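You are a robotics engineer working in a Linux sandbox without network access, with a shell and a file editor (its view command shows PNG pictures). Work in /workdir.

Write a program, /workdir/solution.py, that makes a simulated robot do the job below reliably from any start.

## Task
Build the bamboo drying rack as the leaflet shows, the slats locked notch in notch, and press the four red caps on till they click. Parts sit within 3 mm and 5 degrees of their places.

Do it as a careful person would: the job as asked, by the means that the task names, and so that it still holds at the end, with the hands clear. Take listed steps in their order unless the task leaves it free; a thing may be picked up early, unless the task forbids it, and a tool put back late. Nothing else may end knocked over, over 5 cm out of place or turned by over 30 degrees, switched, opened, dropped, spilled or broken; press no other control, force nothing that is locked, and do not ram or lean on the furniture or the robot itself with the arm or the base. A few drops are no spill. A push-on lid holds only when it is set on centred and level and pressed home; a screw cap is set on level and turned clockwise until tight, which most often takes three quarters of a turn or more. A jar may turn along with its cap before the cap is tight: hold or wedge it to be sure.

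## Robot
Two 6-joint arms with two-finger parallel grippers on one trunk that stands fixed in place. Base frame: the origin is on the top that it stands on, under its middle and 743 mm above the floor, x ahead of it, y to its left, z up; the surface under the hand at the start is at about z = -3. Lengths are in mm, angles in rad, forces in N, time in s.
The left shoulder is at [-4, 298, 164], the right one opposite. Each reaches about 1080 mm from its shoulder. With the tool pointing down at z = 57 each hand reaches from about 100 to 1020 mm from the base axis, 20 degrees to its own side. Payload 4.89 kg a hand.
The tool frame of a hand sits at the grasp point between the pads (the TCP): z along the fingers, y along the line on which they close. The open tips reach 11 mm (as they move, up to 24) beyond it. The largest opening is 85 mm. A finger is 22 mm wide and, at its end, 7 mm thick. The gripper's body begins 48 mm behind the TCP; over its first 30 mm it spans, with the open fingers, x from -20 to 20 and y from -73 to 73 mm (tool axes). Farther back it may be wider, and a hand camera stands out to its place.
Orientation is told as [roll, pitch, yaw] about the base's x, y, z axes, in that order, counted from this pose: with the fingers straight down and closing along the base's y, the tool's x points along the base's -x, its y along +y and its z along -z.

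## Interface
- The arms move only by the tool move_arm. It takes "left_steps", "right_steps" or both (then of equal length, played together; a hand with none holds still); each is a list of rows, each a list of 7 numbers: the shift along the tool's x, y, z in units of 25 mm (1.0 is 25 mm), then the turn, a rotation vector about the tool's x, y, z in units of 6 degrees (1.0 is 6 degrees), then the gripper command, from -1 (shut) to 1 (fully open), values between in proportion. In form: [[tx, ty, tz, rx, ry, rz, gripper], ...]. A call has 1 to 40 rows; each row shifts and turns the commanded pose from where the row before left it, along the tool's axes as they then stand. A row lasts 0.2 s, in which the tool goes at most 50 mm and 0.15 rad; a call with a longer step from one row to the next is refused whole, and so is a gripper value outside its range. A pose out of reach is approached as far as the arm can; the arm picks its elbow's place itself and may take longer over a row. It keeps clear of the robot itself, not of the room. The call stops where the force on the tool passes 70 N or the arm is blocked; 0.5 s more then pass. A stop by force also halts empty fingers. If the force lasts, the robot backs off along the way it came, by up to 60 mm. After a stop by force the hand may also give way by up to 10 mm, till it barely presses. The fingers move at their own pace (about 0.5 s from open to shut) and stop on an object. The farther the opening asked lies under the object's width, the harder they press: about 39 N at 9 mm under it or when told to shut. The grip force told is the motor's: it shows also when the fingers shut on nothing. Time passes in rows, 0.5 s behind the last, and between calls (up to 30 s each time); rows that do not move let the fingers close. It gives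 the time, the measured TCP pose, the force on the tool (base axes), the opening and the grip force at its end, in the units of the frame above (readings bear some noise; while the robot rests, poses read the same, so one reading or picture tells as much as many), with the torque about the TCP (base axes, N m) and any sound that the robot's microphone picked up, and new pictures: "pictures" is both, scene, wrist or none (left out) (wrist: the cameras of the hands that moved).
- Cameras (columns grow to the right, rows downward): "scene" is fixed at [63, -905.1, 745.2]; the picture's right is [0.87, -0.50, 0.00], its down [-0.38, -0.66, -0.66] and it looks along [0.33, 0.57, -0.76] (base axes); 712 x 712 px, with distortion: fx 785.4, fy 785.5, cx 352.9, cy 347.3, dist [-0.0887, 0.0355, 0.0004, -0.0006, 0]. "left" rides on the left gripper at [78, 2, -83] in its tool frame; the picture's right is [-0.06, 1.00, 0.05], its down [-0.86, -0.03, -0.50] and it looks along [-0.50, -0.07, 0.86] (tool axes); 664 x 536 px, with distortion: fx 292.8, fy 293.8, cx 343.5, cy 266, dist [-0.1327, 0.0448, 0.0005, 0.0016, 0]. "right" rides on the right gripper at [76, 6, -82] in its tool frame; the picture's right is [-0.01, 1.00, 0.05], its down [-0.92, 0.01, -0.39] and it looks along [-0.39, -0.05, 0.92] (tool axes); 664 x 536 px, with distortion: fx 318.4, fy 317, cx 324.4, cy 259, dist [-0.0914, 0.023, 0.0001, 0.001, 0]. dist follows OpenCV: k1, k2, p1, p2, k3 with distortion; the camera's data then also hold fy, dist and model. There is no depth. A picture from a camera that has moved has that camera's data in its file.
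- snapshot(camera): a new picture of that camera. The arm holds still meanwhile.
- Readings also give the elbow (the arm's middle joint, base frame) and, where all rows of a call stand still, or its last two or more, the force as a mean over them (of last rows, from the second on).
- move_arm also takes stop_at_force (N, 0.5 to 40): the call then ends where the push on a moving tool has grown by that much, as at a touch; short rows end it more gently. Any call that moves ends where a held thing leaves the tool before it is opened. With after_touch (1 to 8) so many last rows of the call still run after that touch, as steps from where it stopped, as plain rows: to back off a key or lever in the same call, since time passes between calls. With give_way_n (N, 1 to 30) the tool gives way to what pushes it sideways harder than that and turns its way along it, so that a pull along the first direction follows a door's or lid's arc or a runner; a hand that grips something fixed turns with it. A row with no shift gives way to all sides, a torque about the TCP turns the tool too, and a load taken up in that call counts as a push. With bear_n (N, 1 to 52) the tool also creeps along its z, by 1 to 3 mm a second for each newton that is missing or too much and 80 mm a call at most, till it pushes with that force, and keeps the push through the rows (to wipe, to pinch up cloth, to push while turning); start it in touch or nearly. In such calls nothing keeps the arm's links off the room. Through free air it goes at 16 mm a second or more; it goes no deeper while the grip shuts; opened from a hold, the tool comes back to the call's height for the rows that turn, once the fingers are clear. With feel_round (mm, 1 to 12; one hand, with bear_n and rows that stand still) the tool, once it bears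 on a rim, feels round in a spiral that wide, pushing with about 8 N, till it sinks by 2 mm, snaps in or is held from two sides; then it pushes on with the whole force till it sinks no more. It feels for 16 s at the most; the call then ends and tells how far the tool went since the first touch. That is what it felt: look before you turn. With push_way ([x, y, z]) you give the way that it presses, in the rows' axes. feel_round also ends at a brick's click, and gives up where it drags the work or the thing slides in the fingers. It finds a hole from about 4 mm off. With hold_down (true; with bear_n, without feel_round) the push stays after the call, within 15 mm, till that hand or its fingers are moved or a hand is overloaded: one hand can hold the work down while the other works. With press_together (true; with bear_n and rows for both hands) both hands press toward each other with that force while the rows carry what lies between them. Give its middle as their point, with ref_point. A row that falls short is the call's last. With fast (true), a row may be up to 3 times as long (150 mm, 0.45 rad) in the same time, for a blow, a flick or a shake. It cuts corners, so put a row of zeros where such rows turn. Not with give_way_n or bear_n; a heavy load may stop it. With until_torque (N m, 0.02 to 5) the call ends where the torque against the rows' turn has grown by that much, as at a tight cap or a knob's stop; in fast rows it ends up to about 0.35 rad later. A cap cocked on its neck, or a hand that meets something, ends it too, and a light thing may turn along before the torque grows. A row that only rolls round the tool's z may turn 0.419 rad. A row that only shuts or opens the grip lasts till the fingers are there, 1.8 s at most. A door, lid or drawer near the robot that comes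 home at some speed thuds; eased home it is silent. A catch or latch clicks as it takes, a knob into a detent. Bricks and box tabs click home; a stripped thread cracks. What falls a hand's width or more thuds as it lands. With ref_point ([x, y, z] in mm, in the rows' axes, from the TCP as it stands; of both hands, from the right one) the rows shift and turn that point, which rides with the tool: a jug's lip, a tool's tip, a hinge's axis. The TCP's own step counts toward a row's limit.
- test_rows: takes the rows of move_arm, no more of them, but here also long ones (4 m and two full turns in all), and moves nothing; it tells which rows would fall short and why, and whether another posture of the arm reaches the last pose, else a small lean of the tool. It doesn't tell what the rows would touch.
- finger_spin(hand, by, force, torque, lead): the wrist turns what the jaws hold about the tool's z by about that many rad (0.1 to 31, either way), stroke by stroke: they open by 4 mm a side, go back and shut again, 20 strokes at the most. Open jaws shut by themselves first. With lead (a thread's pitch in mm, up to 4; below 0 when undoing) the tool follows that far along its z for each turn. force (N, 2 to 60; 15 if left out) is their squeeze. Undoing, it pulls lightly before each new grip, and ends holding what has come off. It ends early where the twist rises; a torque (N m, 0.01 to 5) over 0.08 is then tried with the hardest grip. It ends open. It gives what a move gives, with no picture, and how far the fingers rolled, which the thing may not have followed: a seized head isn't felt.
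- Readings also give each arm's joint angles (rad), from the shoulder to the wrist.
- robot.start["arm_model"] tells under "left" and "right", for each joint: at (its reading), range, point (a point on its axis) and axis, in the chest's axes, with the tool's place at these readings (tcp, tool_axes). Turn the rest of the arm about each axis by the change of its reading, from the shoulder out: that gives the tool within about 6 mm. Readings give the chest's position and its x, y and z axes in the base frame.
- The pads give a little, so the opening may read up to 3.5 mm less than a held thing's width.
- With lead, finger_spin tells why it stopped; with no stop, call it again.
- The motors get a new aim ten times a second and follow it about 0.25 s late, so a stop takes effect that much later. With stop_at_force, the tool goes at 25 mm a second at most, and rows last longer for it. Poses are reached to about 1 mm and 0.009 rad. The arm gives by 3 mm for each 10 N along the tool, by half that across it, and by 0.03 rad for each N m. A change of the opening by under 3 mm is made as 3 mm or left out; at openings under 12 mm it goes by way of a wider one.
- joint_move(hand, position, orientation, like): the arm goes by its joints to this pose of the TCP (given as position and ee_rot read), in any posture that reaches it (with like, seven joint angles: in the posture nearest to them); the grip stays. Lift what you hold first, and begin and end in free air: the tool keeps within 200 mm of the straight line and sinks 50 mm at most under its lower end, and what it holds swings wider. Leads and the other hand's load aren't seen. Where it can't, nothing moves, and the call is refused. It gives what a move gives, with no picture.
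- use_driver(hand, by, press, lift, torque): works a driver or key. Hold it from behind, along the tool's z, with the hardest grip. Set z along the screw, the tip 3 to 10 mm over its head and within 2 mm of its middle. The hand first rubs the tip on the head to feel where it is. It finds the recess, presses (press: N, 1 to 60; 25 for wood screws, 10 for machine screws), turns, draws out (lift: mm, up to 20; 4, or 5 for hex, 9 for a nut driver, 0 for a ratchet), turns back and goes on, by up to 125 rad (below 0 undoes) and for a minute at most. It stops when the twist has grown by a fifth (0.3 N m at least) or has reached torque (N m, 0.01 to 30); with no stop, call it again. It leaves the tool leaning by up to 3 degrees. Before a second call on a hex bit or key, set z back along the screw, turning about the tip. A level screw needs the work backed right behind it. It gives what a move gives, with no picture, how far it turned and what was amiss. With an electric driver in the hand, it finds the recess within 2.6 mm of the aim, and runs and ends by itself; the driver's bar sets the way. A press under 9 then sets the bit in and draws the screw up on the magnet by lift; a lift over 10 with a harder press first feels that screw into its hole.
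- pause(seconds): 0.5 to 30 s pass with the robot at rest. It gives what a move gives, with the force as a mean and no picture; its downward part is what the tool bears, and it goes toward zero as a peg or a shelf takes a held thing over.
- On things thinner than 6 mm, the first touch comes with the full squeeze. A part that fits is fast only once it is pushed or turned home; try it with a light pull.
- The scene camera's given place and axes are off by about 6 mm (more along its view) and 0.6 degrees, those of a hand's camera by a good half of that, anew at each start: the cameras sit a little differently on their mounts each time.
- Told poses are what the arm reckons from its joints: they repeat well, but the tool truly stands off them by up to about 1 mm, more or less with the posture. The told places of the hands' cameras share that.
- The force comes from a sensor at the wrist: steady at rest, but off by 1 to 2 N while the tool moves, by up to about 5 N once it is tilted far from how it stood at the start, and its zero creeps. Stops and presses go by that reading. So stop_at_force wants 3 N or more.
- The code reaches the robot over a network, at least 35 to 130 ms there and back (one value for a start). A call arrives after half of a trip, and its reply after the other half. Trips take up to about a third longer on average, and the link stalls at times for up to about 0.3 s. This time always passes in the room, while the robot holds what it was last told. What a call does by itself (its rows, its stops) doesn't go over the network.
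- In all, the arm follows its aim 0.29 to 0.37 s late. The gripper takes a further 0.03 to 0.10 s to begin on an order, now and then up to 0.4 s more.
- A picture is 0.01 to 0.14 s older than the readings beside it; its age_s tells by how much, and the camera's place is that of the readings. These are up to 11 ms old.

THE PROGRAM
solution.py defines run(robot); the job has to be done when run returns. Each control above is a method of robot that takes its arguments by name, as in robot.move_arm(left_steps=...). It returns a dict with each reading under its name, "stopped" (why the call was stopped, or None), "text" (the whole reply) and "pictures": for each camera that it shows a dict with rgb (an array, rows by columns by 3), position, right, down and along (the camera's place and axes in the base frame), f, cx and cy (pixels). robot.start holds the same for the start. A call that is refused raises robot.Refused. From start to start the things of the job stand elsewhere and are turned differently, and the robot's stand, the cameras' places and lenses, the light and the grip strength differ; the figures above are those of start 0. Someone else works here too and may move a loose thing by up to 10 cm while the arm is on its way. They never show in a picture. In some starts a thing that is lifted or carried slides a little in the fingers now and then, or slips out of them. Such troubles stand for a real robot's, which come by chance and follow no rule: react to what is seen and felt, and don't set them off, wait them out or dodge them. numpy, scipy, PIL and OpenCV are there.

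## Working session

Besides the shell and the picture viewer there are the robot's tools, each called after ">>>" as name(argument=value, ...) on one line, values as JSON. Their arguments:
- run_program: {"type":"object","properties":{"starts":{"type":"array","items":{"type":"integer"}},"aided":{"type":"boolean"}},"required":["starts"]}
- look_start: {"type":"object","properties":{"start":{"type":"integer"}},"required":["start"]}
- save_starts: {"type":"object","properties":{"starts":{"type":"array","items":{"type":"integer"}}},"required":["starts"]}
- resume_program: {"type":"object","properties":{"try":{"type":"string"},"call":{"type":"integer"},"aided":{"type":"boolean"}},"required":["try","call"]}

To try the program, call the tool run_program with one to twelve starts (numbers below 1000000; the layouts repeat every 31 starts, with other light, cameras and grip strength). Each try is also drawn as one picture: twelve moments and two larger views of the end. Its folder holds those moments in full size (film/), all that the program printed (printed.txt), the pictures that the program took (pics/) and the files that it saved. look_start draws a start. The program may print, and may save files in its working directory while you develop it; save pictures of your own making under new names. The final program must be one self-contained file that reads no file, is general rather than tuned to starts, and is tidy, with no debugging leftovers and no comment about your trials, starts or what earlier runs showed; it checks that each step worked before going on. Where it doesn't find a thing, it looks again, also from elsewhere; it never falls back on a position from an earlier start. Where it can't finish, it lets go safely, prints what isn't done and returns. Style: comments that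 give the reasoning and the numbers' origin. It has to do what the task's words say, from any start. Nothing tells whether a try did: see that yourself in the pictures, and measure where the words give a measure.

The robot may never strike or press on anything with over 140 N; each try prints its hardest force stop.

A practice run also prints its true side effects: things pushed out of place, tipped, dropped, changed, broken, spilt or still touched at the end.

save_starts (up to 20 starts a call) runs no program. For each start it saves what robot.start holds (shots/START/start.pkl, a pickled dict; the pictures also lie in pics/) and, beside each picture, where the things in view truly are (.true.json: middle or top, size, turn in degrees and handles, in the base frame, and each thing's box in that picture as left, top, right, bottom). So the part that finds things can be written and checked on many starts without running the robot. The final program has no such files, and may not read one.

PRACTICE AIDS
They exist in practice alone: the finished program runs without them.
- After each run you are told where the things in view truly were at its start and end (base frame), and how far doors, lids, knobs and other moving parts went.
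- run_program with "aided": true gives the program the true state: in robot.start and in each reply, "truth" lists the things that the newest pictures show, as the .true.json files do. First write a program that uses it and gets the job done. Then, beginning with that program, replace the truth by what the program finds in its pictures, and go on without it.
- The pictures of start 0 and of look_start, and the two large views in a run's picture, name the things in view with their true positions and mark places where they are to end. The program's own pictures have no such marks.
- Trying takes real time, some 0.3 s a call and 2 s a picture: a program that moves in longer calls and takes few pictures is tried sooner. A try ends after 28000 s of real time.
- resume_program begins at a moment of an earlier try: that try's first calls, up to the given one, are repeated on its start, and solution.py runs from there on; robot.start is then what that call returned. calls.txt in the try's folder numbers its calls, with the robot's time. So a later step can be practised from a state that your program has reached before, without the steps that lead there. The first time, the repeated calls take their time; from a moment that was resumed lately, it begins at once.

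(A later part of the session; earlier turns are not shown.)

```bash
cd /workdir && cat src/c_arm.py src/z_dev.py
```

```text
# ------------------------------------------------------------------ the arms

OPEN = 85.0
ROW_SHIFT, ROW_TURN, MOST_ROWS = 25.0, np.radians(6), 40  # the units and the limit of move_arm
WRIST_OFFSET = 133.0  # the arm model puts the wrist this far to the side of the first joint
WRIST = (0, 0, -242)  # where the last two joints' axes meet, in the tool's frame
WRIST_ROOM = 250.0  # nearer to its own base than this, a low wrist meets the upper arm
LANE = 305.0  # x along which parts travel: half a rail (150) clear of the arms' bases (155)
HIGH = 350.0  # TCP height at which a hand passes over all that stands on the table (leaflets: 265)
CRUISE = 200.0  # and over all that stands near the lane
SHOULDER = 200.0  # the radius within which an arm's shoulder swings round its base
BERTH = 8.0  # the least gap to the shelf, whose place is known to about 5 mm
STILL = 3  # rows of 0.2 s in which the arm, some 0.35 s late, comes to rest


class Trouble(Exception):
    """A step didn't work; the text says what was seen or felt."""


def upright(x, y, z, yaw):
    """A tool pose with the fingers straight down."""
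    return flat(x, y, z, yaw) @ DOWN


def at_height(pose, z):
    return shift(z=z - pose[2, 3]) @ pose


class Arm:
    """One arm with its gripper and camera, moved by poses in the base frame."""

    def __init__(self, robot, hand):
        self.robot, self.hand, self.reply = robot, hand, robot.start
        self.side = 1 if hand == "left" else -1
        self.base = np.add(robot.start["arm_model"][hand]["point"][0], robot.start["chest position"])[:2]
        self.parking = upright(300, 380 * self.side, 560, 0)  # high enough for the other wrist to pass below
        self.aim = self.tool  # the commanded pose, from which the next row counts
        self.asked = OPEN
        self.held = None  # the part in the fingers, in the tool's frame
        self.shelf = None  # the corner of the shelf beside the table
        self.clicked = False  # whether a snap has been heard since this was last cleared
        self.mount_error, self.grey = np.eye(4), None  # what is learnt about the camera
        picture = self.picture()
        self.mount = inverse(self.tool) @ picture.told  # the camera in the tool's frame
        # How far from the fingers the picture's edge cuts the top of a held bar, 10 mm beyond the TCP.
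        edge = self.mount[:3, :3] @ [0, (picture.BORDER - picture.centre[1]) / picture.focal[1], 1]
        self.foresight = self.mount[0, 3] + (10 - self.mount[2, 3]) * edge[0] / edge[2]

    def reading(self, name):
        return np.array(self.reply[f"{self.hand}_{name}"], float)

    @property
    def tool(self):
        pose = shift(*self.reading("position"))
        pose[:3, :3] = Rotation.from_euler("xyz", self.reading("ee_rot")).as_matrix()
        return pose @ DOWN

    @property
    def opening(self):
        return float(self.reading("gripper_width").clip(0, OPEN))

    @property
    def load(self):
        """The held part in the base frame."""
        return self.held.at(self.tool @ self.held.pose)

    def picture(self):
        return Picture(self.reply["pictures"][self.hand], self.hand, self.tool, self.opening,
                       self.mount_error, self.grey)

    def easy_yaw(self, pose):
        """The yaw at which the last joint stands in the middle of its range, at this pose's place."""
        dx, dy = apply(pose, WRIST)[:2] - self.base
        return np.arctan2(dy, dx) + self.side * np.arcsin(min(1, WRIST_OFFSET / np.hypot(dx, dy)))

    def wrist_turn(self, pose):
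        return wrap(heading(pose @ DOWN) - self.easy_yaw(pose))

    def yaw(self, pose):
        """A pose's yaw, counted so that going from one to another never passes the last joint's end."""
        return self.easy_yaw(pose) + self.wrist_turn(pose)

    def wrist_radius(self, pose):
        return norm(apply(pose, WRIST)[:2] - self.base)

    def balls(self, pose):
        """The arm at this tool pose as centres and radii: its forearm, the three wrist joints, the flange,
        the palm, the knuckles and the camera. The wrist's links are 100 and 127 long in the arm model."""
        ahead, left = turn(z=self.easy_yaw(pose))[:3, :2].T
        link = np.cross(pose[:3, 2], left)
        middle = apply(pose, WRIST) - 100 * link / norm(link)
        outer = middle + 127 * self.side * left
        hand = [WRIST, (0, 0, -150), (0, 0, -90), (0, 45, -75), (0, -45, -75), self.mount[:3, 3]]
        centres = np.vstack([outer - np.outer((200, 150, 100, 50, 0), ahead), middle, apply(pose, hand)])
        return centres, np.array([45, 45, 45, 45, 63, 50, 50, 42, 42, 30, 30, 35])

    def berth(self, pose):
        """How far the arm keeps off the shelf and the other arm's shoulder, seen from above."""
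        centres, radii = self.balls(pose)
        gaps = norm(centres[:, :2] - self.base * [1, -1]) - SHOULDER
        if self.shelf is not None:
            along, off, _ = apply(inverse(self.shelf), centres).T
            gaps = np.minimum(gaps, np.hypot(np.minimum(along, 0), np.maximum(off, 0)))
        return (gaps - radii).min()

    def path(self, start, goals, pace, turn_pace):
        """Poses along straight lines through the goals, at most so many mm and rad apart."""
        poses = [start]
        for goal in goals:
            start = poses[-1]
            yaws = self.yaw(start), self.yaw(goal)
            leans = [turn(z=-yaw) @ turn(*rotvec(pose)) for yaw, pose in zip(yaws, (start, goal))]
            way, swing, lean = goal[:3, 3] - start[:3, 3], yaws[1] - yaws[0], rotvec(leans[0].T @ leans[1])
            count = int(np.ceil(max(norm(way) / pace, (abs(swing) + norm(lean)) / turn_pace) - 1e-6))
            poses += [flat(*start[:3, 3] + share * way, yaws[0] + share * swing) @ leans[0] @ turn(*share * lean)
                      for share in np.arange(1, count + 1) / max(count, 1)]
        return poses

    def route(self, goal):
        """Waypoints to a goal: up, along the lane and down.

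        The lane runs as near the robot as its own body allows, which keeps hand and load off the
        leaflets at the back of the table."""
        z, load = max(self.aim[2, 3], goal[2, 3]), self.held.pose if self.held else np.eye(4)
        if norm((goal - self.aim)[:2, 3]) < 130 and abs(self.yaw(goal) - self.yaw(self.aim)) < 0.5:
            return [at_height(self.aim, z), at_height(goal, z), goal]
        start, end = (at_height(pose, np.clip(pose[2, 3], min(z, CRUISE), HIGH)) for pose in (self.aim, goal))
        straight, bends = self.path(start, [end], 85, 0.42), []
        for pose, yaw in zip(straight, np.linspace(self.yaw(start), self.yaw(end), len(straight))):
            choices = [shift(x=LANE - (pose @ load)[0, 3] + dx) @ pose for dx in sorted(range(-150, 151, 10), key=abs)]
            pose = max(choices, key=lambda choice: min(
                0, self.wrist_radius(choice) - WRIST_ROOM, self.berth(choice) - 3 * BERTH))
            wrist_turn = yaw - self.easy_yaw(pose)
            bends.append(turn_about(pose[:3, 3], z=np.clip(wrist_turn, -2.9, 2.9) - wrist_turn) @ pose)
        return [start, *bends, end, goal]

    def rows(self, poses):
        units = np.repeat([ROW_SHIFT, ROW_TURN], 3)
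        steps = [untwist(inverse(a) @ b) / units for a, b in zip(poses, poses[1:])]
        return {f"{self.hand}_steps": [[*step.tolist(), float(2 * self.asked / OPEN - 1)] for step in steps]}

    def can_follow(self, goals):
        """Does the way through these goals keep off the shelf and the robot, and stay in reach?"""
        if min(map(self.berth, self.path(goals[0], goals[1:], 25, 0.2))) < min(BERTH, self.berth(self.aim) - 3):
            return False
        poses = self.path(self.aim, goals, 150, 0.8) + [goals[-1]]
        try:
            return "short" not in self.robot.test_rows(**self.rows(poses[:MOST_ROWS + 1]))["text"]
        except self.robot.Refused:
            return False

    def move(self, goals=(), pace=45.0, still=0, **options):
        """Go through the goals at `pace` mm a row. Gives why the arm stopped early, if it did."""
        poses = self.path(self.aim, goals, pace, 0.14)  # a row may go 50 mm and 0.15 rad
        poses += poses[-1:] * max(still, 2 - len(poses))
        pictures = options.pop("pictures", "none")
        while len(poses) > 1:
            now, poses = poses[:MOST_ROWS + 1], poses[MOST_ROWS:]
            try:
                self.reply = self.robot.move_arm(**self.rows(now), **options,
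                                                 pictures="none" if len(poses) > 1 else pictures)
            except self.robot.Refused as refusal:
                raise Trouble(f"a move was refused: {refusal}") from refusal
            self.aim = now[-1]
            self.clicked |= any(word in str(self.reply.get("heard")) for word in ("snap", "click"))
            if self.reply["stopped"] or "bear_n" in options:
                self.aim, poses = self.tool, []
            if self.held and self.opening < 5:  # no part is thinner than 11 mm, and the pads give by 3.5
                self.held = None
                raise Trouble("the part has slipped out of the fingers")
        return self.reply["stopped"]

    def go(self, *goals, **options):
        """A move through free air, where any stop is trouble."""
        for tolerance in (1.6 if "still" in options else 3, 3):  # at rest a pose is reached to about 1 mm
            stopped = self.move(goals, **options)
            if stopped:
                raise Trouble(f"the {self.hand} arm stopped: {stopped}")
            miss = untwist(inverse(self.tool) @ self.aim)
            if norm(miss[:3]) < tolerance and norm(miss[3:]) < 0.03:
                return
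            # After a touch or a press the commanded pose is known only roughly; free air shows it.
            goals, self.aim = [self.aim], self.tool
        raise Trouble(f"the {self.hand} arm fell short")

    def trim(self, goal):
        """Bring both ends of the held part to where the goal puts them, as far as the arm's 1 mm steps allow."""
        self.go(goal, pace=10, still=STILL)
        for _ in range(4):
            miss = apply(goal, self.held.ends) - self.load.ends
            say('   trim', (miss @ self.load.pose[:3, :2]).ravel())  #DEV
            if (abs(miss @ self.load.pose[:3, :2]) < (0.5, 0.8)).all():  # the play lengthwise, and across
                break
            lean = turn_about(self.load.middle, *0.7 * rotvec(goal @ inverse(self.tool)))
            self.go(shift(*0.8 * miss.mean(0)) @ lean @ self.aim, still=STILL)

    def look(self, *goals, **options):
        """Go there, come to rest (a picture is up to 0.14 s older than its pose) and take a picture."""
        self.go(*goals, still=STILL, pictures="wrist", **options)
        picture = self.picture()
        if self.grey is None:
            self.grey = picture.grey
        return picture

    def grip(self, opening):
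        self.asked = float(np.clip(opening, 0, OPEN))
        self.move(still=STILL)

    def feel(self, goal, force, pace=1.0):
        """Creep to the goal unless something pushes back that hard. At 1 mm a row the arm's delay
        carries it on by under 2 mm, which adds about 5 N."""
        return self.move([goal], pace=pace, still=2, stop_at_force=force)

    def bear_down(self, force, rows, **options):
        self.move(still=rows, bear_n=force, push_way=(-UP @ self.aim[:3, :3]).tolist(), **options)

    def viewpoint(self, x, y, z, yaw, slant):
        """The tool pose that puts the camera at x, y, z, looking `slant` off the plumb line toward `yaw`."""
        along = self.mount[:3, 2]
        pose = turn(z=yaw) @ turn(y=np.arctan2(-along[0], along[2]) - slant) @ DOWN
        return shift(*np.array([x, y, z]) - (pose @ self.mount)[:3, 3]) @ pose
import pickle, time
MR = np.array([1, 1, 1, 1e3, 1e3, 1e3])
REC = []; JOB = []
DROP = dict(long=.35, short=.35, rail=.5, cap=.6, max=0, gap=80)
ONLY = []
def say(*things):
    def f(t):
        if isinstance(t, (float, np.floating)): return '%.2f' % t
        if isinstance(t, np.ndarray): return '[' + ' '.join('%.1f' % v for v in t.ravel()) + ']'
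        if isinstance(t, tuple): return '(' + ' '.join(map(f, t)) + ')'
        return str(t)
    line = ' '.join(['#%d' % (REC[0].n if REC else 0), *map(f, things)])
    if REC and REC[0].file: REC[0].lines.append(line)
    else: print(line)
def dump(picture, bodies):
    if REC: REC[0].put(('fit', getattr(picture, 'n', REC[0].n), picture.hand, picture.pose, [(b.kind, b.pose, b.scale) for b in bodies]))
class Recorder:
    def __init__(s, robot):
        s.robot, s.start, s.Refused, s.n = robot, robot.start, robot.Refused, 0
        s.rng = np.random.default_rng(int(abs(sum(robot.start['right_position'])) * 10)); s.drops = 0; s.last = -999
        REC[:] = [s]; s.lines = []; s.t0 = time.time(); s.file = None if type(robot).__name__ == 'Replay' else open('rec.pkl', 'wb'); s.put(('call', 0, 'start', {}, robot.start))
    def close(s):
        say('real time', time.time() - s.t0, 'cpu', time.process_time())
        if s.file: s.file.close(); open('say.txt', 'w').write('\n'.join(s.lines) + '\n')
    def put(s, x):
        if s.file: pickle.dump(x, s.file); s.file.flush()
    def __getattr__(s, name):
        def call(**k):
            h = 'left' if 'left_steps' in k else 'right'; rows = k.get(h + '_steps'); arm = JOB and JOB[0].arms[h]
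            if name == 'move_arm' and arm and arm.held and len(rows) > 8 and 'stop_at_force' not in k and not hasattr(arm.held, 'tried') and not arm.held.match:
                arm.held.tried = True
                if s.rng.random() < DROP.get(arm.held.kind, 0) and s.drops < DROP['max'] and s.n > s.last + DROP['gap']:
                    s.drops += 1; s.last = s.n; i = int(s.rng.integers(2, max(4, len(rows) - 3)))
                    g = 2 * (arm.opening + 6) / 85 - 1
                    raw(**{h + '_steps': rows[:i] + [r[:6] + [g] for r in rows[i:i + 2]]})
                    say('DROP', arm.held.kind, i, len(rows))
                    return dict(raw(**{h + '_steps': [[0.] * 6 + [g]] + [[0.] * 6 + [-1.]] * 3}), stopped='dropped')
            return raw(**k)
        def raw(**k):
            r = getattr(s.robot, name)(**k); s.n += 1
            q = dict(r); q['pictures'] = {c: {a: b for a, b in p.items() if a != 'rgb'} for c, p in (r.get('pictures') or {}).items()}
            s.put(('call', s.n, name, k, q))
            if name != 'test_rows':
                extra = [l for l in r['text'].split('\n') if not l.startswith(('t:', 'left', 'right', 'chest', 'stops so')) and 'pics/' not in l]
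                if extra and not ('stop_at_force' in k and len(extra) == 1 and 'changed by as much' in extra[0]): say('   !', r.get('t'), extra)
            return r
        return call
```

```bash
cd /workdir && cat src/b_vision.py
```

```text
# ------------------------------------------------------------------ pictures

def ramp(values, zero, one):
    return np.clip((values - zero) / (one - zero), 0, 1)


def hand_hulls(opening):
    """The gripper as convex pieces in the tool's frame: its palm, and per side a pad, the finger
    behind it and two links."""
    y, z = opening / 2, tip_reach(opening)
    side = [corners((-11, y, z - 38), (11, y + 7.5, z)),
            np.r_[corners((-8, y + 3, z - 19), (8, y + 12, z - 8)),
                  corners((-14, y + 1, z - 52), (14, y + 16, z - 38))],
            np.r_[corners((-19.5, y + 2, z - 50), (19.5, y + 13, z - 39)),
                  corners((-19.5, 8, -76), (19.5, 19, -72))],
            np.r_[corners((-14, y + 8, z - 52), (14, y + 16, z - 39)),
                  corners((-14, 30, -85), (14, 70, 2 * z - 98))]]
    return side + [hull * [1, -1, 1] for hull in side] + [corners((-37, -35, -72), (37, 35, -59))]


class Picture:
    """A hand camera's picture, freed of lens distortion, with its colours told from the table's."""

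    BORDER = 50  # px added all round, to keep what the undistortion pushes outward

    def __init__(self, data, hand, tool, opening, mount_error, grey=None):
        self.hand, self.tool = hand, tool
        self.told = np.eye(4)
        self.told[:3] = np.c_[data["right"], data["down"], data["along"], data["position"]]
        self.told[:3, :3] = Rotation.from_matrix(self.told[:3, :3]).as_matrix()
        self.pose = self.told @ mount_error
        self.focal = np.array([data["f"], data.get("fy", data["f"])])
        self.centre = np.array([data["cx"], data["cy"]]) + self.BORDER
        lens, pinhole = np.diag([*self.focal, 1]), np.diag([*self.focal, 1])
        lens[:2, 2], pinhole[:2, 2] = self.centre - self.BORDER, self.centre
        raw = np.ascontiguousarray(data["rgb"], np.uint8)
        rows, columns = raw.shape[:2]
        u, v = cv2.initUndistortRectifyMap(
            lens, np.array(data.get("dist", np.zeros(5)), float), None, pinhole,
            (columns + 2 * self.BORDER, rows + 2 * self.BORDER), cv2.CV_32FC1)
        self.rgb = cv2.remap(raw, u, v, cv2.INTER_CUBIC, borderMode=cv2.BORDER_REPLICATE)
        self.clear = (u > 2) & (u < columns - 3) & (v > 2) & (v < rows - 3)
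        self.clear &= ~self.cover([apply(tool, hull) for hull in hand_hulls(opening)], 3)

        # Logarithms of channel ratios stay the same in light and shade. The grey table's stand for
        # "no colour": they are the commonest in a camera's first view from high up, and are kept.
        soft = cv2.GaussianBlur(np.float32(self.rgb), (0, 0), 0.8)
        red, green, blue = np.log(soft + 8).transpose(2, 0, 1)
        chroma = np.dstack([red - green, (red + green) / 2 - blue])
        if grey is None:
            sample = chroma[self.clear][::11]
            grey = np.median(sample, axis=0)
            for radius in (0.2, 0.12, 0.08, 0.06, 0.06):
                gap = norm(sample - grey)
                grey = sample[gap <= max(radius, gap.min())].mean(0)
        self.grey = grey
        self.chroma = np.float16(chroma - grey).transpose(2, 0, 1).copy()  # redness and yellowness
        self.glare = soft[..., :2].min(2) > 235  # pale slats in full light lose their colour

    @property
    def eye(self):
        return self.pose[:3, 3]

    def project(self, points):
        local = (points - self.eye) @ self.pose[:3, :3]
        return local[..., :2] / np.maximum(local[..., 2:], 5) * self.focal + self.centre

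    def cover(self, hulls, margin=0):
        """The pixels that these convex pieces cover."""
        mask = np.zeros(self.rgb.shape[:2], np.uint8)
        for hull in hulls:
            cv2.fillConvexPoly(mask, cv2.convexHull(self.project(hull).round().astype(np.int32)), 1)
        return cv2.dilate(mask, np.ones((2 * margin + 1,) * 2, np.uint8)) > 0

    def likeness(self, kind):
        """0 to 1 for each pixel: has it this kind's colour? The limits lie between the kinds'
        rednesses: green -0.2 to -0.05, bare bamboo 0 to 0.2, rails 0.25 to 0.5, caps from 0.45 on.
        Rails and caps overlap, and are told apart by their shapes."""
        red, yellow = np.float32(self.chroma)
        if kind == "cap":
            return ramp(red, 0.32, 0.46)
        if kind == "rail":
            return ramp(red - 0.2 * np.maximum(yellow, 0), 0.07, 0.17)
        if kind == "short":
            return ramp(yellow, 0.15, 0.35) * ramp(red, 0.01, -0.05)
        bamboo = ramp(yellow, 0.08, 0.22) * ramp(red, -0.06, -0.01) * ramp(red, 0.32, 0.22)
        return np.maximum(bamboo, self.glare) if kind == "long" else bamboo

    @staticmethod
    def sample(image, pixels):
        if image.dtype == bool:
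            return Picture.sample(image * np.uint8(255), pixels) / 255
        return np.float32(cv2.remap(image, np.float32(pixels), None, cv2.INTER_LINEAR))


# ------------------------------------------------------------------ fitting a body to its edges

def outline(body, picture, others):
    """The body's edge points in view, their outward normals in the picture, and which of them
    stand against the background (the rest have more of the body behind them)."""
    if body.kind == "cap":
        skin = body.place(CAP_SKIN)
        skin = skin[cv2.convexHull(np.float32(picture.project(skin)), returnPoints=False)[:, 0]]
        steps = np.roll(skin, -1, axis=0) - skin
        points = np.concatenate([skin + share * steps for share in (0.25, 0.75)])
        along, outward = np.tile(steps / norm(steps)[:, None], (2, 1)), points - body.middle
        outward /= norm(outward)[:, None]
        against = np.ones(len(points), bool)
    else:
        points, first, second = EDGES[body.kind]
        points, first, second = body.place(points), *(n @ body.pose[:3, :3].T for n in (first, second))
        sight = picture.eye - points
        facing = np.array([(normal * sight).sum(1) > 0 for normal in (first, second)])
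        keep = facing.any(0)
        keep[keep] = ~body.hides(picture.eye, points[keep])
        points, along, outward = points[keep], np.cross(first, second)[keep], (first + second)[keep]
        behind = points + outward + (points - picture.eye) * 3
        against = ~facing.all(0)[keep] & ~body.hides(picture.eye, behind + outward * 3)
    pixels = picture.project(points)
    normals = (picture.project(points + 0.1 * along) - pixels)[:, ::-1] * [1, -1]
    stretch = norm(normals) * 10 * norm(points - picture.eye) / picture.focal[0]
    normals /= norm(normals)[:, None] + 1e-12
    normals *= np.where(((picture.project(points + 0.1 * outward) - pixels) * normals).sum(1) < 0, -1, 1)[:, None]
    flanks = pixels[:, None] + normals[:, None] * np.array([[-2.5], [2.5]])
    keep = stretch > 0.3  # an edge seen end on has no direction
    if len(points):
        keep &= picture.sample(picture.clear, flanks).min(1) > 0.99
    for other in others:
        keep &= ~other.hides(picture.eye, points) & ~other.hides(picture.eye, points + 1.5 * outward)
    return points[keep], normals[keep], against[keep]


def find_edges(picture, pixels, normals, reach, likeness=None):
    """How far along its normal each edge truly lies (px), and whether one was found there.

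    With a likeness map it is the place where the body's colour ends, which is coarse but can't be
    mistaken; without, it is the nearest sharp step in brightness or colour, to a tenth of a pixel."""
    offsets = np.arange(-reach - 3, reach + 3.25, 0.5)
    line = pixels[:, None] + normals[:, None] * offsets[:, None]
    sideways = (normals[:, ::-1] * [1, -1])[:, None]
    image = picture.rgb if likeness is None else likeness
    profile = sum(picture.sample(image, line + k * sideways) for k in (-2, -1, 0, 1, 2)) / 5
    if likeness is None:
        profile = profile @ [[0.3, 1.5, 0.6], [0.6, -1.5, 0.6], [0.1, 0, -1.2]]  # brightness, two colour differences
        step = norm(profile[:, 7:-5] - profile[:, 5:-7] + 0.5 * (profile[:, 8:-4] - profile[:, 4:-8]))
        step /= profile[..., 0].mean(1, keepdims=True) + 25
        least = 0.06  # about three times the grain
    else:
        sums = np.cumsum(profile, axis=1)
        step = (sums[:, 5:-7] + sums[:, 6:-6] - sums[:, :-12] - sums[:, 11:-1]) / 5
        least = 0.25
    offsets = offsets[6:-6]
    step = step * (picture.sample(picture.clear, line[:, 6:-6]) > 0.99)
    peaks = (step[:, 1:-1] >= step[:, :-2]) & (step[:, 1:-1] > step[:, 2:])
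    best = (step[:, 1:-1] * peaks / (1 + (offsets[1:-1] / reach) ** 2)).argmax(1) + 1
    rows = np.arange(len(best))
    before, here, after = (step[rows, best + k] for k in (-1, 0, 1))
    between = np.clip(0.5 * (after - before) / np.maximum(2 * here - before - after, 1e-6), -1, 1)
    return offsets[best] + 0.5 * between, peaks[rows, best - 1] & (here > least)


def edge_equations(body, picture, others, reach, by_colour):
    """Edge points, the px that each moves per mm of its shift, the px it should move, and if found."""
    points, normals, against = outline(body, picture, others)
    if by_colour:
        points, normals = points[against], normals[against]
    if not len(points):
        return points, points, np.zeros(0), np.zeros(0, bool)
    pixels = picture.project(points)
    slopes = np.stack([((picture.project(points + 0.01 * axis) - pixels) * normals).sum(1) * 100
                       for axis in np.eye(3)], axis=1)
    likeness = picture.likeness(body.kind) if by_colour else None
    return points, slopes, *find_edges(picture, pixels, normals, reach, likeness)


def twist_slopes(pose, points, slopes):
    """The px that the points move per shift along, and turn about, the axes of a pose."""
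    return np.c_[slopes @ pose[:3, :3], np.cross(points - pose[:3, 3], slopes) @ pose[:3, :3]]


def twist(six):
    return shift(*six[:3]) @ turn(*six[3:6])


def untwist(pose):
    return np.r_[pose[:3, 3], rotvec(pose)]


EDGE_NOISE = 1.0  # px; well over one point's scatter, since points along an edge err together


def solve(slopes, misses, found, reach, so_far, slack):
    """One robust least-squares step, with each unknown tied to its first value by its slack."""
    step = np.zeros(len(slack))
    for width in reach * np.array([2, 1, 0.5, 0.3, 0.2, 0.2]):
        weights = found / (1 + ((misses - slopes @ step) / width) ** 2) ** 2 / EDGE_NOISE ** 2
        normal = slopes.T @ (slopes * weights[:, None]) + np.diag(slack ** -2.0)
        step = np.linalg.solve(normal, slopes.T @ (weights * misses) - so_far / slack ** 2)
    return step, np.sqrt(np.diag(np.linalg.inv(normal)))


def fit(body, pictures, slack, others=(), reach=8, riders=(), pivot=(0, 0, 0)):
    """The body moved onto its edges in the pictures, searching from `reach` px down to 2.

    The slack tells how far it may shift along its own axes and turn about its pivot. Others may
    hide it. Riders, whose poses are given in the body's axes, lend it their edges."""
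    first, body, slack, pivot = body, body.at(body.pose), np.asarray(slack, float), shift(*pivot)
    rounds = [(r, True) for r in (40, 24, 16, 8, 8, 4) if r <= reach] + [(3, False), (2, False), (2, False)]
    for reach, by_colour in rounds:
        group = [body] + [rider.at(body.pose @ rider.pose) for rider in riders]
        equations = [edge_equations(one, picture, [*others, *(m for m in group if m is not one)], reach, by_colour)
                     for picture in pictures for one in group]
        points, slopes, misses, found = (np.concatenate(column) for column in zip(*equations))
        slopes = twist_slopes(body.pose @ pivot, points, slopes)
        so_far = untwist(inverse(first.pose @ pivot) @ body.pose @ pivot)
        trust = 0.3 if by_colour else 1.0  # colour edges are the coarser ones
        step, spread = solve(slopes, misses, found * trust, reach, so_far, slack)
        body.pose = body.pose @ pivot @ twist(step) @ inverse(pivot)
    hits = found & (abs(misses - slopes @ step) < 1.0)
    body.match, body.spread = hits.sum() / max(len(hits), 20), spread
    return body


def calibrate(frame, pictures, mount_errors, height_slack):
    """Fit the frame's pose and size, and the cameras' true places on the hands, to several views.

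    The slacks are the robot's stated errors: a camera is told about 3 mm and 0.35 degrees off, and
    the arm reckons its own pose up to 1 mm off, differently in each posture."""
    hands, first = sorted({picture.hand for picture in pictures}), frame
    frame, postures = frame.at(frame.pose), np.zeros((len(pictures), 6))
    mounts = np.array([untwist(mount_errors[hand]) for hand in hands])
    slack = np.r_[30, 30, height_slack, 0.001, 0.001, 0.2, 0.05, [3, 3, 3, 0.007, 0.007, 0.007] * len(hands),
                  [0.4, 0.4, 0.4, 0.001, 0.001, 0.001] * len(pictures)]
    for reach, by_colour in ((16, True), (8, True), (6, True), (3, False), (3, False), (2, False), (2, False)):
        blocks = []
        for index, picture in enumerate(pictures):
            points, slopes, misses, found = edge_equations(frame, picture, (), reach, by_colour)
            block = np.zeros((len(points), len(slack)))
            block[:, :6] = twist_slopes(frame.pose, points, slopes)
            block[:, 6] = ((points - frame.pose[:3, 3]) * slopes).sum(1) / frame.scale
            for column in (7 + 6 * hands.index(picture.hand), 7 + 6 * (len(hands) + index)):
                block[:, column:column + 6] = -twist_slopes(picture.pose, points, slopes)
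            blocks.append((block, misses, found))
        slopes, misses, found = (np.concatenate(column) for column in zip(*blocks))
        so_far = np.r_[untwist(inverse(first.pose) @ frame.pose), frame.scale - first.scale,
                       mounts.ravel(), postures.ravel()]
        step, spread = solve(slopes, misses, found, reach, so_far, slack)
        frame.pose, frame.scale = frame.pose @ twist(step), frame.scale + step[6]
        mounts += step[7:].reshape(-1, 6)[:len(hands)]
        postures += step[7:].reshape(-1, 6)[len(hands):]
        for picture, posture in zip(pictures, postures):
            picture.pose = picture.told @ twist(mounts[hands.index(picture.hand)] + posture)
    frame.match = np.mean(found & (abs(misses - slopes @ step) < 1.0))
    frame.spread = spread[:6]
    frame.postures = postures  #DEV
    return frame, {hand: twist(mount) for hand, mount in zip(hands, mounts)}


# ------------------------------------------------------------------ finding bodies

CELL = 2.0  # mm; the grid of the top-down maps


def top_down(picture, image, centre, radius, z, yaw=0.0):
    """The image as seen from straight above on the plane z; index [i, j] runs along the turned x, y."""
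    steps = np.arange(-int(radius / CELL), int(radius / CELL) + 1) * CELL
    plane = inverse(picture.pose) @ flat(*centre, z, yaw) @ shift(steps[0], steps[0])
    camera = np.diag([*picture.focal, 1])
    camera[:2, 2] = picture.centre
    homography = camera @ (plane[:3, [1, 0, 3]] * [CELL, CELL, 1])
    return cv2.warpPerspective(image, homography, (len(steps),) * 2,
                               flags=cv2.INTER_LINEAR | cv2.WARP_INVERSE_MAP), steps


def patch_sum(view, length, width):
    """The sum of a top-down map over a rectangle round each cell, and the rectangle's cell count."""
    cells = [int(round((side / CELL - 1) / 2)) * 2 + 1 for side in (width, length)]
    return cv2.boxFilter(view, -1, cells, normalize=False, borderType=cv2.BORDER_CONSTANT), np.prod(cells)


def band_mean(view, outer, inner):
    """The mean of a top-down map between two rectangles round each cell."""
    (a, many), (b, few) = patch_sum(view, *outer), patch_sum(view, *inner)
    return (a - b) / (many - few)


ALIKE = ({"frame", "long"}, {"short"}, {"rail", "cap"})  # kinds whose colours can be mistaken


def votes(picture, kind, known=()):
    """+1 where the picture shows this kind's colour, -1 where it doesn't, and 0 where it can't tell:
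    where a known body may hide the part, or has that colour itself."""
    vote = (2 * picture.likeness(kind) - 1) * picture.clear
    for kinds in ALIKE:
        covered = picture.cover([hull for body in known if body.kind in kinds for hull in body.hulls()], 1)
        vote[covered & ((vote < 0) | (kind in kinds))] = 0
    return np.float32(vote)


def find_frame(picture, table, scales, colours=("frame",), known=()):
    """The likeliest place of the frame, a ring of these colours with none just outside it, and its score."""
    image, best = np.max([votes(picture, kind, known) for kind in colours], axis=0), (-np.inf, None)
    for yaw in np.radians(np.arange(0, 180, 3)):
        view, steps = top_down(picture, image, picture.eye[:2], 420, table + 25, yaw)
        for scale in scales:
            outer = np.array(SIZE["frame"][:2]) * scale
            score = band_mean(view, outer, outer - 40 * scale) - 0.5 * band_mean(view, outer + 24, outer + 4)
            i, j = np.unravel_index(score.argmax(), score.shape)
            if score[i, j] > best[0]:
                pose = flat(*picture.eye[:2], table, yaw) @ shift(steps[i], steps[j])
                best = score[i, j], Body("frame", pose, scale)
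    return best


def surround_score(view, length, width, height):
    """Per cell: the vote over a part's footprint there, less half of that round it. The band round
    it leaves room for the part's side, which shows in a slanting view."""
    inside, cells = patch_sum(view, length, width)
    near = np.array([length, width]) + 0.6 * height
    return inside / cells - 0.5 * band_mean(view, near + 12, near)


def guesses(picture, image, kind, level, scale):
    """Where a picture's votes put parts of this kind, if they lie on the plane z = level."""
    length, width, height = np.array(SIZE[kind]) * scale
    along, depth = picture.pose[:3, 2], picture.eye[2] - level
    centre = picture.eye[:2] + along[:2] / -along[2] * depth
    if kind == "cap":
        length = width = 0.75 * width  # the square within its circle
    peaks = []
    for yaw in np.radians(np.arange(0, 1 if kind == "cap" else 180, 1.5)):
        view, steps = top_down(picture, image, centre, 0.9 * depth + 100, level + height / 2, yaw)
        score = surround_score(view, length, width, height)
        if score.max() > 0.55:  # a plain patch of the colour scores 0.5
            best_nearby = cv2.dilate(score, np.ones((int(length / 3) + 5, 7), np.uint8))
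            for i, j in np.argwhere((score > 0.55) & (score >= best_nearby)):
                peaks.append((score[i, j], Body(kind, flat(*centre, level, yaw) @ shift(steps[i], steps[j]), scale)))
    return distinct(peaks)


def distinct(scored):
    """Of (score, part) pairs the best eight parts, without those in the place of a better one."""
    parts = []
    for _, part in sorted(scored, key=lambda entry: -entry[0]):
        if len(parts) < 8 and not any(other.overlaps(part) for other in parts):
            parts.append(part)
    return parts


def triangulate(part, eye, pictures, images, table):
    """Move the part's ends along the lines of sight from the eye, and the part along itself, to where
    most pictures vote for it. Its match is then their vote: 1.5 at the most, 0.5 on a plain patch of colour."""
    rays = (eye - part.ends) / (eye - part.ends)[:, 2:]
    heights = table + np.array(list(itertools.product(range(7, 68, 4), repeat=2)), float)
    slides = np.arange(-24, 25, 4.0)
    if part.kind == "cap":
        heights, slides = heights[heights[:, 0] == heights[:, 1]], np.zeros(1)
    ends = part.ends + rays * (heights - part.ends[:, 2])[..., None]
    along = (ends[:, 1] - ends[:, 0]) / norm(ends[:, 1] - ends[:, 0])[:, None]
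    middles = ends.mean(1)[:, None] + along[:, None] * slides[:, None]
    # Probes along its spine should show its colour, and a loop of them round it should not.
    length, width, _ = part.size
    spine = np.linspace(-1, 1, 24)[:, None] * [length / 2 - 4, 0]
    loop = ring(width / 2 + 10, 0)[:, :2] + ring(1, 0)[:, :2] * [(length - width) / 2, 0]
    axes = np.stack([along, np.cross(UP, along)], axis=1)
    points = (middles[:, :, None] + (np.r_[spine, loop] @ axes)[:, None]).reshape(-1, 48, 3)
    cast, voters = np.sum([[picture.sample(layer, pixels) for layer in (image, picture.clear)]
                           for picture, image in zip(pictures, images) for pixels in [picture.project(points)]], axis=0)
    score = ((cast / np.maximum(voters, 2)) @ np.repeat([1, -0.5], 24) / 24).reshape(len(ends), -1)
    score -= (middles[..., 2] - table) / 1000  # in doubt, it lies low
    i, j = np.unravel_index(score.argmax(), score.shape)
    x, y, z = along[i]
    part = part.at(flat(*middles[i, j], np.arctan2(y, x)) @ turn(y=-np.arcsin(z)) @ shift(z=-part.size[2] / 2))
    part.match = score[i, j]
    return part


def sightings(pictures, kind, table, scale, known):
    """Where these pictures agree on parts of this kind, on the table or over it; the likeliest first."""
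    images = [votes(picture, kind, known) for picture in pictures]
    found = [triangulate(guess, picture.eye, pictures, images, table)
             for picture, image in zip(pictures, images) for guess in guesses(picture, image, kind, table, scale)]
    return distinct((part.match, part) for part in found if part.match > 0.55)


def hollowness(cap, pictures):
    """By what share the middle of the cap's top is darker than its rim on both sides, as it is at the
    end that takes the peg. It is tried at several depths, since the fit may be a mm or two off."""
    axis, dips = cap.pose[:3, 2], [0.0]
    for picture in pictures:
        sight = (picture.eye - cap.middle) / norm(picture.eye - cap.middle)
        if sight @ axis > 0.25:
            across = np.cross(sight, axis) / norm(np.cross(sight, axis))
            centres = cap.middle + np.outer(cap.size[2] / 2 + np.arange(-2.5, 1.1, 0.5), axis)
            lines = centres[:, None] + np.outer([-6.5, -6, -5.5, -1.5, 0, 1.5, 5.5, 6, 6.5], across * cap.scale)
            red = picture.sample(picture.rgb[..., 0], picture.project(lines)) + 8
            one, middle, other = red.reshape(-1, 3, 3).mean(2).T
            dips.append(1 - (middle / np.minimum(one, other)).min())
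    return max(dips)


def identify(guess, pictures, table, others):
    """The part near a guess, fitted in whichever stance matches its edges best, flat on the table or not."""
    others = [other for other in others if other.gap(np.linspace(*guess.ends, 9)) < 50]
    views = [picture for picture in pictures if colour_share(guess, picture, others)[0] > 0.4] or pictures
    ways = {"cap": [(0, 0)] + [(1, yaw) for yaw in np.arange(6) * np.pi / 6],
            "rail": [(0, 0), (1, 0)]}.get(guess.kind, [(quarters, 0) for quarters in range(4)])
    fits = []
    for quarters, yaw in ways:
        footing = guess.footing(quarters)
        level = guess.at(flat(*guess.middle[:2], table, heading(guess.pose) + yaw) @ inverse(footing))
        free = guess.at(guess.pose @ turn(z=yaw) @ inverse(footing))
        swivel = 0.05 if guess.kind != "cap" else 0.2 if quarters else 0.001
        tilts = [0.001, 0.001] if guess.kind == "cap" else [0.15, 0.1]
        for part, slack, doubt in ((level, [[15, 8, 0.3], [0.001, 0.001, swivel]], 0),
                                   (free, [[15, 8, 10], [*tilts, swivel]], 0.05)):
            part = fit(part, views, (slack @ abs(footing[:3, :3]).T).ravel(), others)
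            fits.append((part.match - doubt - 0.03 * bool(quarters), part))
    part = max(fits, key=lambda entry: entry[0])[1]
    part.all = np.array([p.match for _, p in fits]) * 100  #DEV
    if part.kind == "cap":
        flipped = part.at(part.pose @ inverse(part.footing(2)))
        part.ratios = 100 * np.array([hollowness(part, views), hollowness(flipped, views)])  #DEV
        if hollowness(part, views) > (hollowness(flipped, views) if part.stance else 0.1):
            part.pose = flipped.pose
    return part


def colour_share(body, picture, others=()):
    """How much of the body's image has its colour, how much of a rim round it has, and how much
    of the body is in view."""
    skin = np.concatenate(body.hulls())
    if (((skin - picture.eye) @ picture.pose[:3, 2]) < 20).all():
        return 0.0, 0.0, 0.0
    spine = np.linspace(*body.ends, 21)
    in_front = [other for other in others if other.hides(picture.eye, spine).any()]
    open_view, bare = (picture.clear & ~picture.cover([hull for other in group for hull in other.hulls()])
                       for group in (in_front, others))
    rim = picture.cover(body.hulls(), 7) & ~picture.cover(body.hulls(), 3) & bare
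    likeness, seen = picture.likeness(body.kind), picture.cover(body.hulls()) & open_view
    if seen.sum() < 20 or not rim.any():
        return 0.0, 0.0, 0.0
    return likeness[seen].mean(), likeness[rim].mean(), picture.sample(open_view, picture.project(spine)[None]).mean()


def ends_there(part, picture):
    """Is a fitted part's place along its length certain? An edge across it has to fix that place, and
    the last 8 mm before it have to show the part's colour, or else the edge is one in the background."""
    end = min(part.ends, key=lambda point: norm(point - picture.eye))
    spine = picture.project(np.linspace(end, part.middle, int(part.size[0] / 2)))[None, 2:]  # 1 mm apart
    colour = picture.sample(picture.likeness(part.kind), spine)[picture.sample(picture.clear, spine) > 0.99]
    return part.spread[0] < 1.5 and colour[:6].sum() > 3


def shows(picture, part, others):
    """Does the picture show this part at this place, with its colour and with its edges?"""
    inside, rim, in_view = colour_share(part, picture, others)
    return (in_view > 0.4 and inside > 0.6 and rim < 0.6
            and fit(part, [picture], [0.7, 0.7, 0.7, 0.001, 0.005, 0.005], others, 3).match > 0.55)


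SLOT_PITCH, POST_HALF_WIDTH, SHELF_DEPTH = 38.0, 20.0, 360.0  # the steel shelf, measured on pictures


def find_shelf(pictures):
    """The corner of the shelf beside the table, with x along its face; None if it isn't in view.

    Its posts bear a row of dark slots. Along a plumb line through a post, and nowhere else, the
    brightness beats with their pitch and in the same phase in every picture."""
    xs, ys = np.arange(150, 1000, 3.0), np.arange(-900, -350, 4.0)
    grid = np.stack(np.meshgrid(xs, ys, 0, indexing="ij"), axis=-1)[:, :, 0]
    phases, total = np.arange(8) / 8, 0
    for picture, slot in itertools.product(pictures, range(6)):
        pixels = [picture.project(grid + (slot + phase) * SLOT_PITCH * UP) for phase in phases]
        bright = np.dstack([np.log(picture.sample(picture.rgb, level) @ [0.3, 0.6, 0.1] + 8) for level in pixels])
        clear = np.all([picture.sample(picture.clear, level) > 0.99 for level in pixels], axis=0)
        beat = (bright * np.exp(2j * np.pi * phases)).mean(-1) * clear
        total += beat / np.maximum(abs(beat), 0.1)
    score = abs(total) / (6 * len(pictures)) if pictures else np.zeros(grid.shape[:2])
    # Slats lying side by side beat too, but not along one line only.
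    narrow = score - np.minimum(np.roll(score, 5, axis=0), np.roll(score, -5, axis=0))
    posts = np.argwhere((score > 0.75) & (narrow > 0.5) & (score >= cv2.dilate(score, np.ones((31, 31), np.uint8))))
    if not len(posts):
        return None
    front = np.array([xs[posts[0, 0]], ys[posts[0, 1]]])
    yaws = np.linspace(-0.25, 0.25, 51)
    rear = front + np.multiply.outer(SHELF_DEPTH + np.arange(-12, 13, 3), np.c_[np.cos(yaws), np.sin(yaws)])
    rear = Picture.sample(score, ((rear - [xs[0], ys[0]]) / [3, 4])[..., ::-1]).max(0)
    yaw = yaws[rear.argmax()] if rear.max() > 0.45 else 0.2  # unseen, it is taken to slant toward the table
    return flat(*front, 0, yaw) @ shift(x=-POST_HALF_WIDTH)
```

```bash
cd /workdir && cat src/a_geometry.py; ls runs | tail -20; ls runs/032*2000* 2>/dev/null
```

```text
"""Builds the bamboo drying rack in the leaflet's order: four long slats with their notches up, four
short ones across them with their notches down, two rails over the pegs, and a red cap on each peg.

The hand cameras survey the table, and models of the parts are fitted to the edges in their pictures.
The frame also serves to calibrate the cameras; a touch gives the table's height. Each part is then
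looked at, taken, measured in the fingers together with its seat, lowered by feel and pressed home,
and its height is felt. After any trouble the hands are freed, the table is surveyed anew, fallen
parts are stood up, and the step is tried again.
"""

import functools
import itertools

import cv2
import numpy as np
from scipy.spatial.transform import Rotation

# ------------------------------------------------------------------ poses
# A pose is a 4 x 4 matrix; lengths are in mm, angles in rad.

UP = np.array([0.0, 0.0, 1.0])


def shift(x=0.0, y=0.0, z=0.0):
    pose = np.eye(4)
    pose[:3, 3] = x, y, z
    return pose


def turn(x=0.0, y=0.0, z=0.0):
    pose = np.eye(4)
    pose[:3, :3] = cv2.Rodrigues(np.array([x, y, z], float))[0]
    return pose


def turn_about(point, x=0.0, y=0.0, z=0.0):
    return shift(*point) @ turn(x, y, z) @ shift(*np.negative(point))


def inverse(pose):
    return np.linalg.inv(pose)


def apply(pose, points):
    return np.asarray(points, float) @ pose[:3, :3].T + pose[:3, 3]


def rotvec(pose):
    return Rotation.from_matrix(pose[:3, :3]).as_rotvec()


def heading(pose):
    return np.arctan2(pose[1, 0], pose[0, 0])


def wrap(angle):
    return (angle + np.pi) % (2 * np.pi) - np.pi


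def norm(vectors):
    return np.linalg.norm(vectors, axis=-1)


def flat(x, y, z, yaw):
    return shift(x, y, z) @ turn(z=yaw)


def corners(low, high):
    return np.array(list(itertools.product(*zip(low, high))), float)


DOWN = np.diag([-1.0, 1.0, -1.0, 1.0])  # the tool's axes at roll = pitch = yaw = 0


def tip_reach(opening):
    """How far the finger tips stand beyond the TCP: they swing on an arc, 11 mm open, 24 shut."""
    return np.sqrt(57.5 ** 2 - (opening / 2 - 5.7) ** 2) - 33.4


# ------------------------------------------------------------------ the kit
# Sizes are those of a kit whose frame is 280 x 220 mm, measured on close pictures of the
# parts. A kit differs from it by one common factor, which the program measures.
# A part's origin is the middle of its underside; its x runs along its length.

SIZE = {"frame": (280, 220, 56), "long": (269, 12, 16), "short": (209, 12, 16),
        "rail": (280, 20, 12), "cap": (18, 18, 16)}
LONG_SEATS = (-60, -20, 20, 60)  # y of the pockets in the frame's short sides
SHORT_SEATS = (-75, -25, 25, 75)  # x of the pockets in its long sides
PEG_X, PEG_Y = 122, 100
SEAT_Z = {"long": 12, "short": 18, "rail": 34, "cap": 46}  # a seated part's underside
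MOUTH_Z = {"long": 28, "short": 34, "rail": 56, "cap": 56}  # where it first meets its seat
NOTCH = 6.7  # half the width of a notch or pocket, to the middle of its chamfer


def teeth(half_length, notches):
    """The stretches of a bar that are left between its notches."""
    cuts = [-half_length] + [n + side * NOTCH for n in notches for side in (-1, 1)] + [half_length]
    return list(zip(cuts[::2], cuts[1::2]))


def boxes_of(kind):
    """A part as a union of boxes, each a lower and an upper corner."""
    if kind == "frame":
        half = [[(-140, 90, 0), (140, 110, 18)], [(-140, 105, 0), (140, 110, 34)],
                [(120, -90, 0), (140, 90, 12)], [(135, -90, 0), (140, 90, 28)]]
        half += [[(a, 90, 0), (b, 105, 34)] for a, b in teeth(140, SHORT_SEATS)]
        half += [[(120, a, 0), (135, b, 28)] for a, b in teeth(90, LONG_SEATS)]
        half = np.array(half, float)
        return np.sort(np.concatenate([half, half * [-1, -1, 1]]), axis=1)
    x, y, z = np.array(SIZE[kind]) / [2, 2, 1]
    if kind == "long":
        return np.array([[(-x, -y, 0), (x, y, 11)]]
                        + [[(a, -y, 11), (b, y, z)] for a, b in teeth(x, SHORT_SEATS)])
    if kind == "short":
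        return np.array([[(-x, -y, 5), (x, y, z)]]
                        + [[(a, -y, 0), (b, y, 5)] for a, b in teeth(x, LONG_SEATS)])
    return np.array([[(-x, -y, 0), (x, y, z)]])


def within(boxes, points):
    return ((points[:, None] > boxes[:, 0]) & (points[:, None] < boxes[:, 1])).all(2).any(1)


def ring(radius, z, count=24):
    angles = np.arange(count) * 2 * np.pi / count
    return np.c_[radius * np.cos(angles), radius * np.sin(angles), np.full(count, z)]


def edges_of(kind):
    """Points on the part's convex edges, each with the normals of the two faces that meet there."""
    boxes, axes, found = boxes_of(kind), np.eye(3), []
    for index, box in enumerate(boxes):
        for along, i, j in itertools.product(range(3), (0, 1), (0, 1)):
            u, v = (along + 1) % 3, (along + 2) % 3
            first, second = axes[u] * (2 * i - 1), axes[v] * (2 * j - 1)
            low, high = box[:, along]
            points = np.zeros((int(np.sqrt(high - low) * 1.3 + (high - low) / 12), 3))
            points[:, along] = np.linspace(low + 2.05, high - 2.05, len(points))
            points[:, u], points[:, v] = box[i, u], box[j, v]
            bare = ~within(boxes[:index], points - 0.1 * (first + second))
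            if kind != "frame" and along == 1:  # a notch's lips are bevelled, so they show no one edge
                bare &= abs(points[:, 0]) == SIZE[kind][0] / 2
            for probe in (first - second, second - first, first + second):
                bare &= ~within(boxes, points + 0.1 * probe)
            found += [(point, first, second) for point in points[bare]]
    if kind == "rail":
        for x, spoke in itertools.product((-PEG_X, PEG_X), ring(1, 0, 12)):
            found.append((spoke * HOLE_RADIUS + [x, 0, SIZE[kind][2]], UP, -spoke))
    return np.array(found).transpose(1, 0, 2)


HOLE_RADIUS = 4.2
BOXES = {kind: boxes_of(kind) for kind in SIZE}
EDGES = {kind: edges_of(kind) for kind in SIZE}
PEGS = [[(x - 4, y - 4, 34), (x + 4, y + 4, 56)] for x in (-PEG_X, PEG_X) for y in (-PEG_Y, PEG_Y)]
SOLIDS = dict(BOXES, frame=np.concatenate([BOXES["frame"], PEGS]))
CAP_SKIN = np.concatenate([ring(8.5, 0), ring(8.9, 0.7), ring(8.9, 14), ring(7, 16)])  # a bevelled drum


class Body:
    """A part of the kit, or the frame, at a pose."""

    def __init__(self, kind, pose, scale):
        self.kind, self.pose, self.scale = kind, pose, scale
        # The share of its edges in view that the last fit found. A wrong pose can still line up with
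        # one side of a part, so a fit is believed from about a half on.
        self.match = 0.0
        self.spread = np.full(6, np.inf)  # that fit's uncertainty, in the body's own axes

    @property
    def size(self):
        return np.array(SIZE[self.kind]) * self.scale

    @property
    def middle(self):
        return apply(self.pose, [0, 0, self.size[2] / 2])

    @property
    def ends(self):
        length, _, height = self.size
        return apply(self.pose, [[-length / 2, 0, height / 2], [length / 2, 0, height / 2]])

    def footing(self, quarters=None):
        """In the part's axes: the middle of the face that it lies on after so many quarter turns from
        upright (as it lies now, if left out), with z pointing up through the part. A bar rolls about
        its length, a cap tips about a diameter."""
        angle = (self.stance if quarters is None else quarters) * np.pi / 2
        tumble = turn(y=angle) if self.kind == "cap" else turn(x=angle)
        return shift(z=self.size[2] / 2) @ tumble @ shift(z=-abs(tumble[:3, 2]) @ self.size / 2)

    @property
    def stance(self):
        """By how many quarter turns the part has tumbled from upright."""
        return max(range(4), key=lambda quarters: (self.pose @ self.footing(quarters))[2, 2])

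    def at(self, pose):
        return Body(self.kind, pose, self.scale)

    def place(self, points):
        return apply(self.pose, np.asarray(points) * self.scale)

    def hulls(self):
        if self.kind == "cap":
            return [self.place(CAP_SKIN)]
        return [self.place(corners(*box)) for box in SOLIDS[self.kind]]

    def hides(self, eye, points):
        """Which points this body hides from the eye (the slab test of rays against boxes)."""
        local = inverse(self.pose)
        eye, points = apply(local, eye) / self.scale, apply(local, points) / self.scale
        boxes = BOXES[self.kind] + np.array([[0.15], [-0.15]])  # so that no edge hides itself
        reach = (boxes - eye)[None] / (points - eye + 1e-9)[:, None, None]
        enter, leave = reach.min(2).max(2), reach.max(2).min(2)
        return ((enter < leave) & (enter < 1) & (leave > 0)).any(1)

    def gap(self, points, radii=0):
        """The least distance from this body of these points, or of balls around them."""
        local, boxes = apply(inverse(self.pose), points)[:, None], SOLIDS[self.kind] * self.scale
        return (norm(local - local.clip(boxes[:, 0], boxes[:, 1])).min(1) - radii).min()

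    def overlaps(self, other):
        """Does the other lie along this body and mostly within it, so that they can't both be there?"""
        points = (np.linspace(*other.ends, 7)[1:-1] - self.middle) @ self.pose[:3, :3]
        return (abs(points) < self.size / 2 + 4).all(1).sum() >= 3
026_start1022
026_start181
026_start30
026_start403
031_start400
031_start410
031_start417
031_start501
031_start507
031_start522
031_start558
031_start571
032_start2000
032_start2001
032_start2002
032_start2003
032_start2004
032_start2005
032_start2006
032_start2017
calls.txt
film
film.png
pics
printed.txt
solution.py
```

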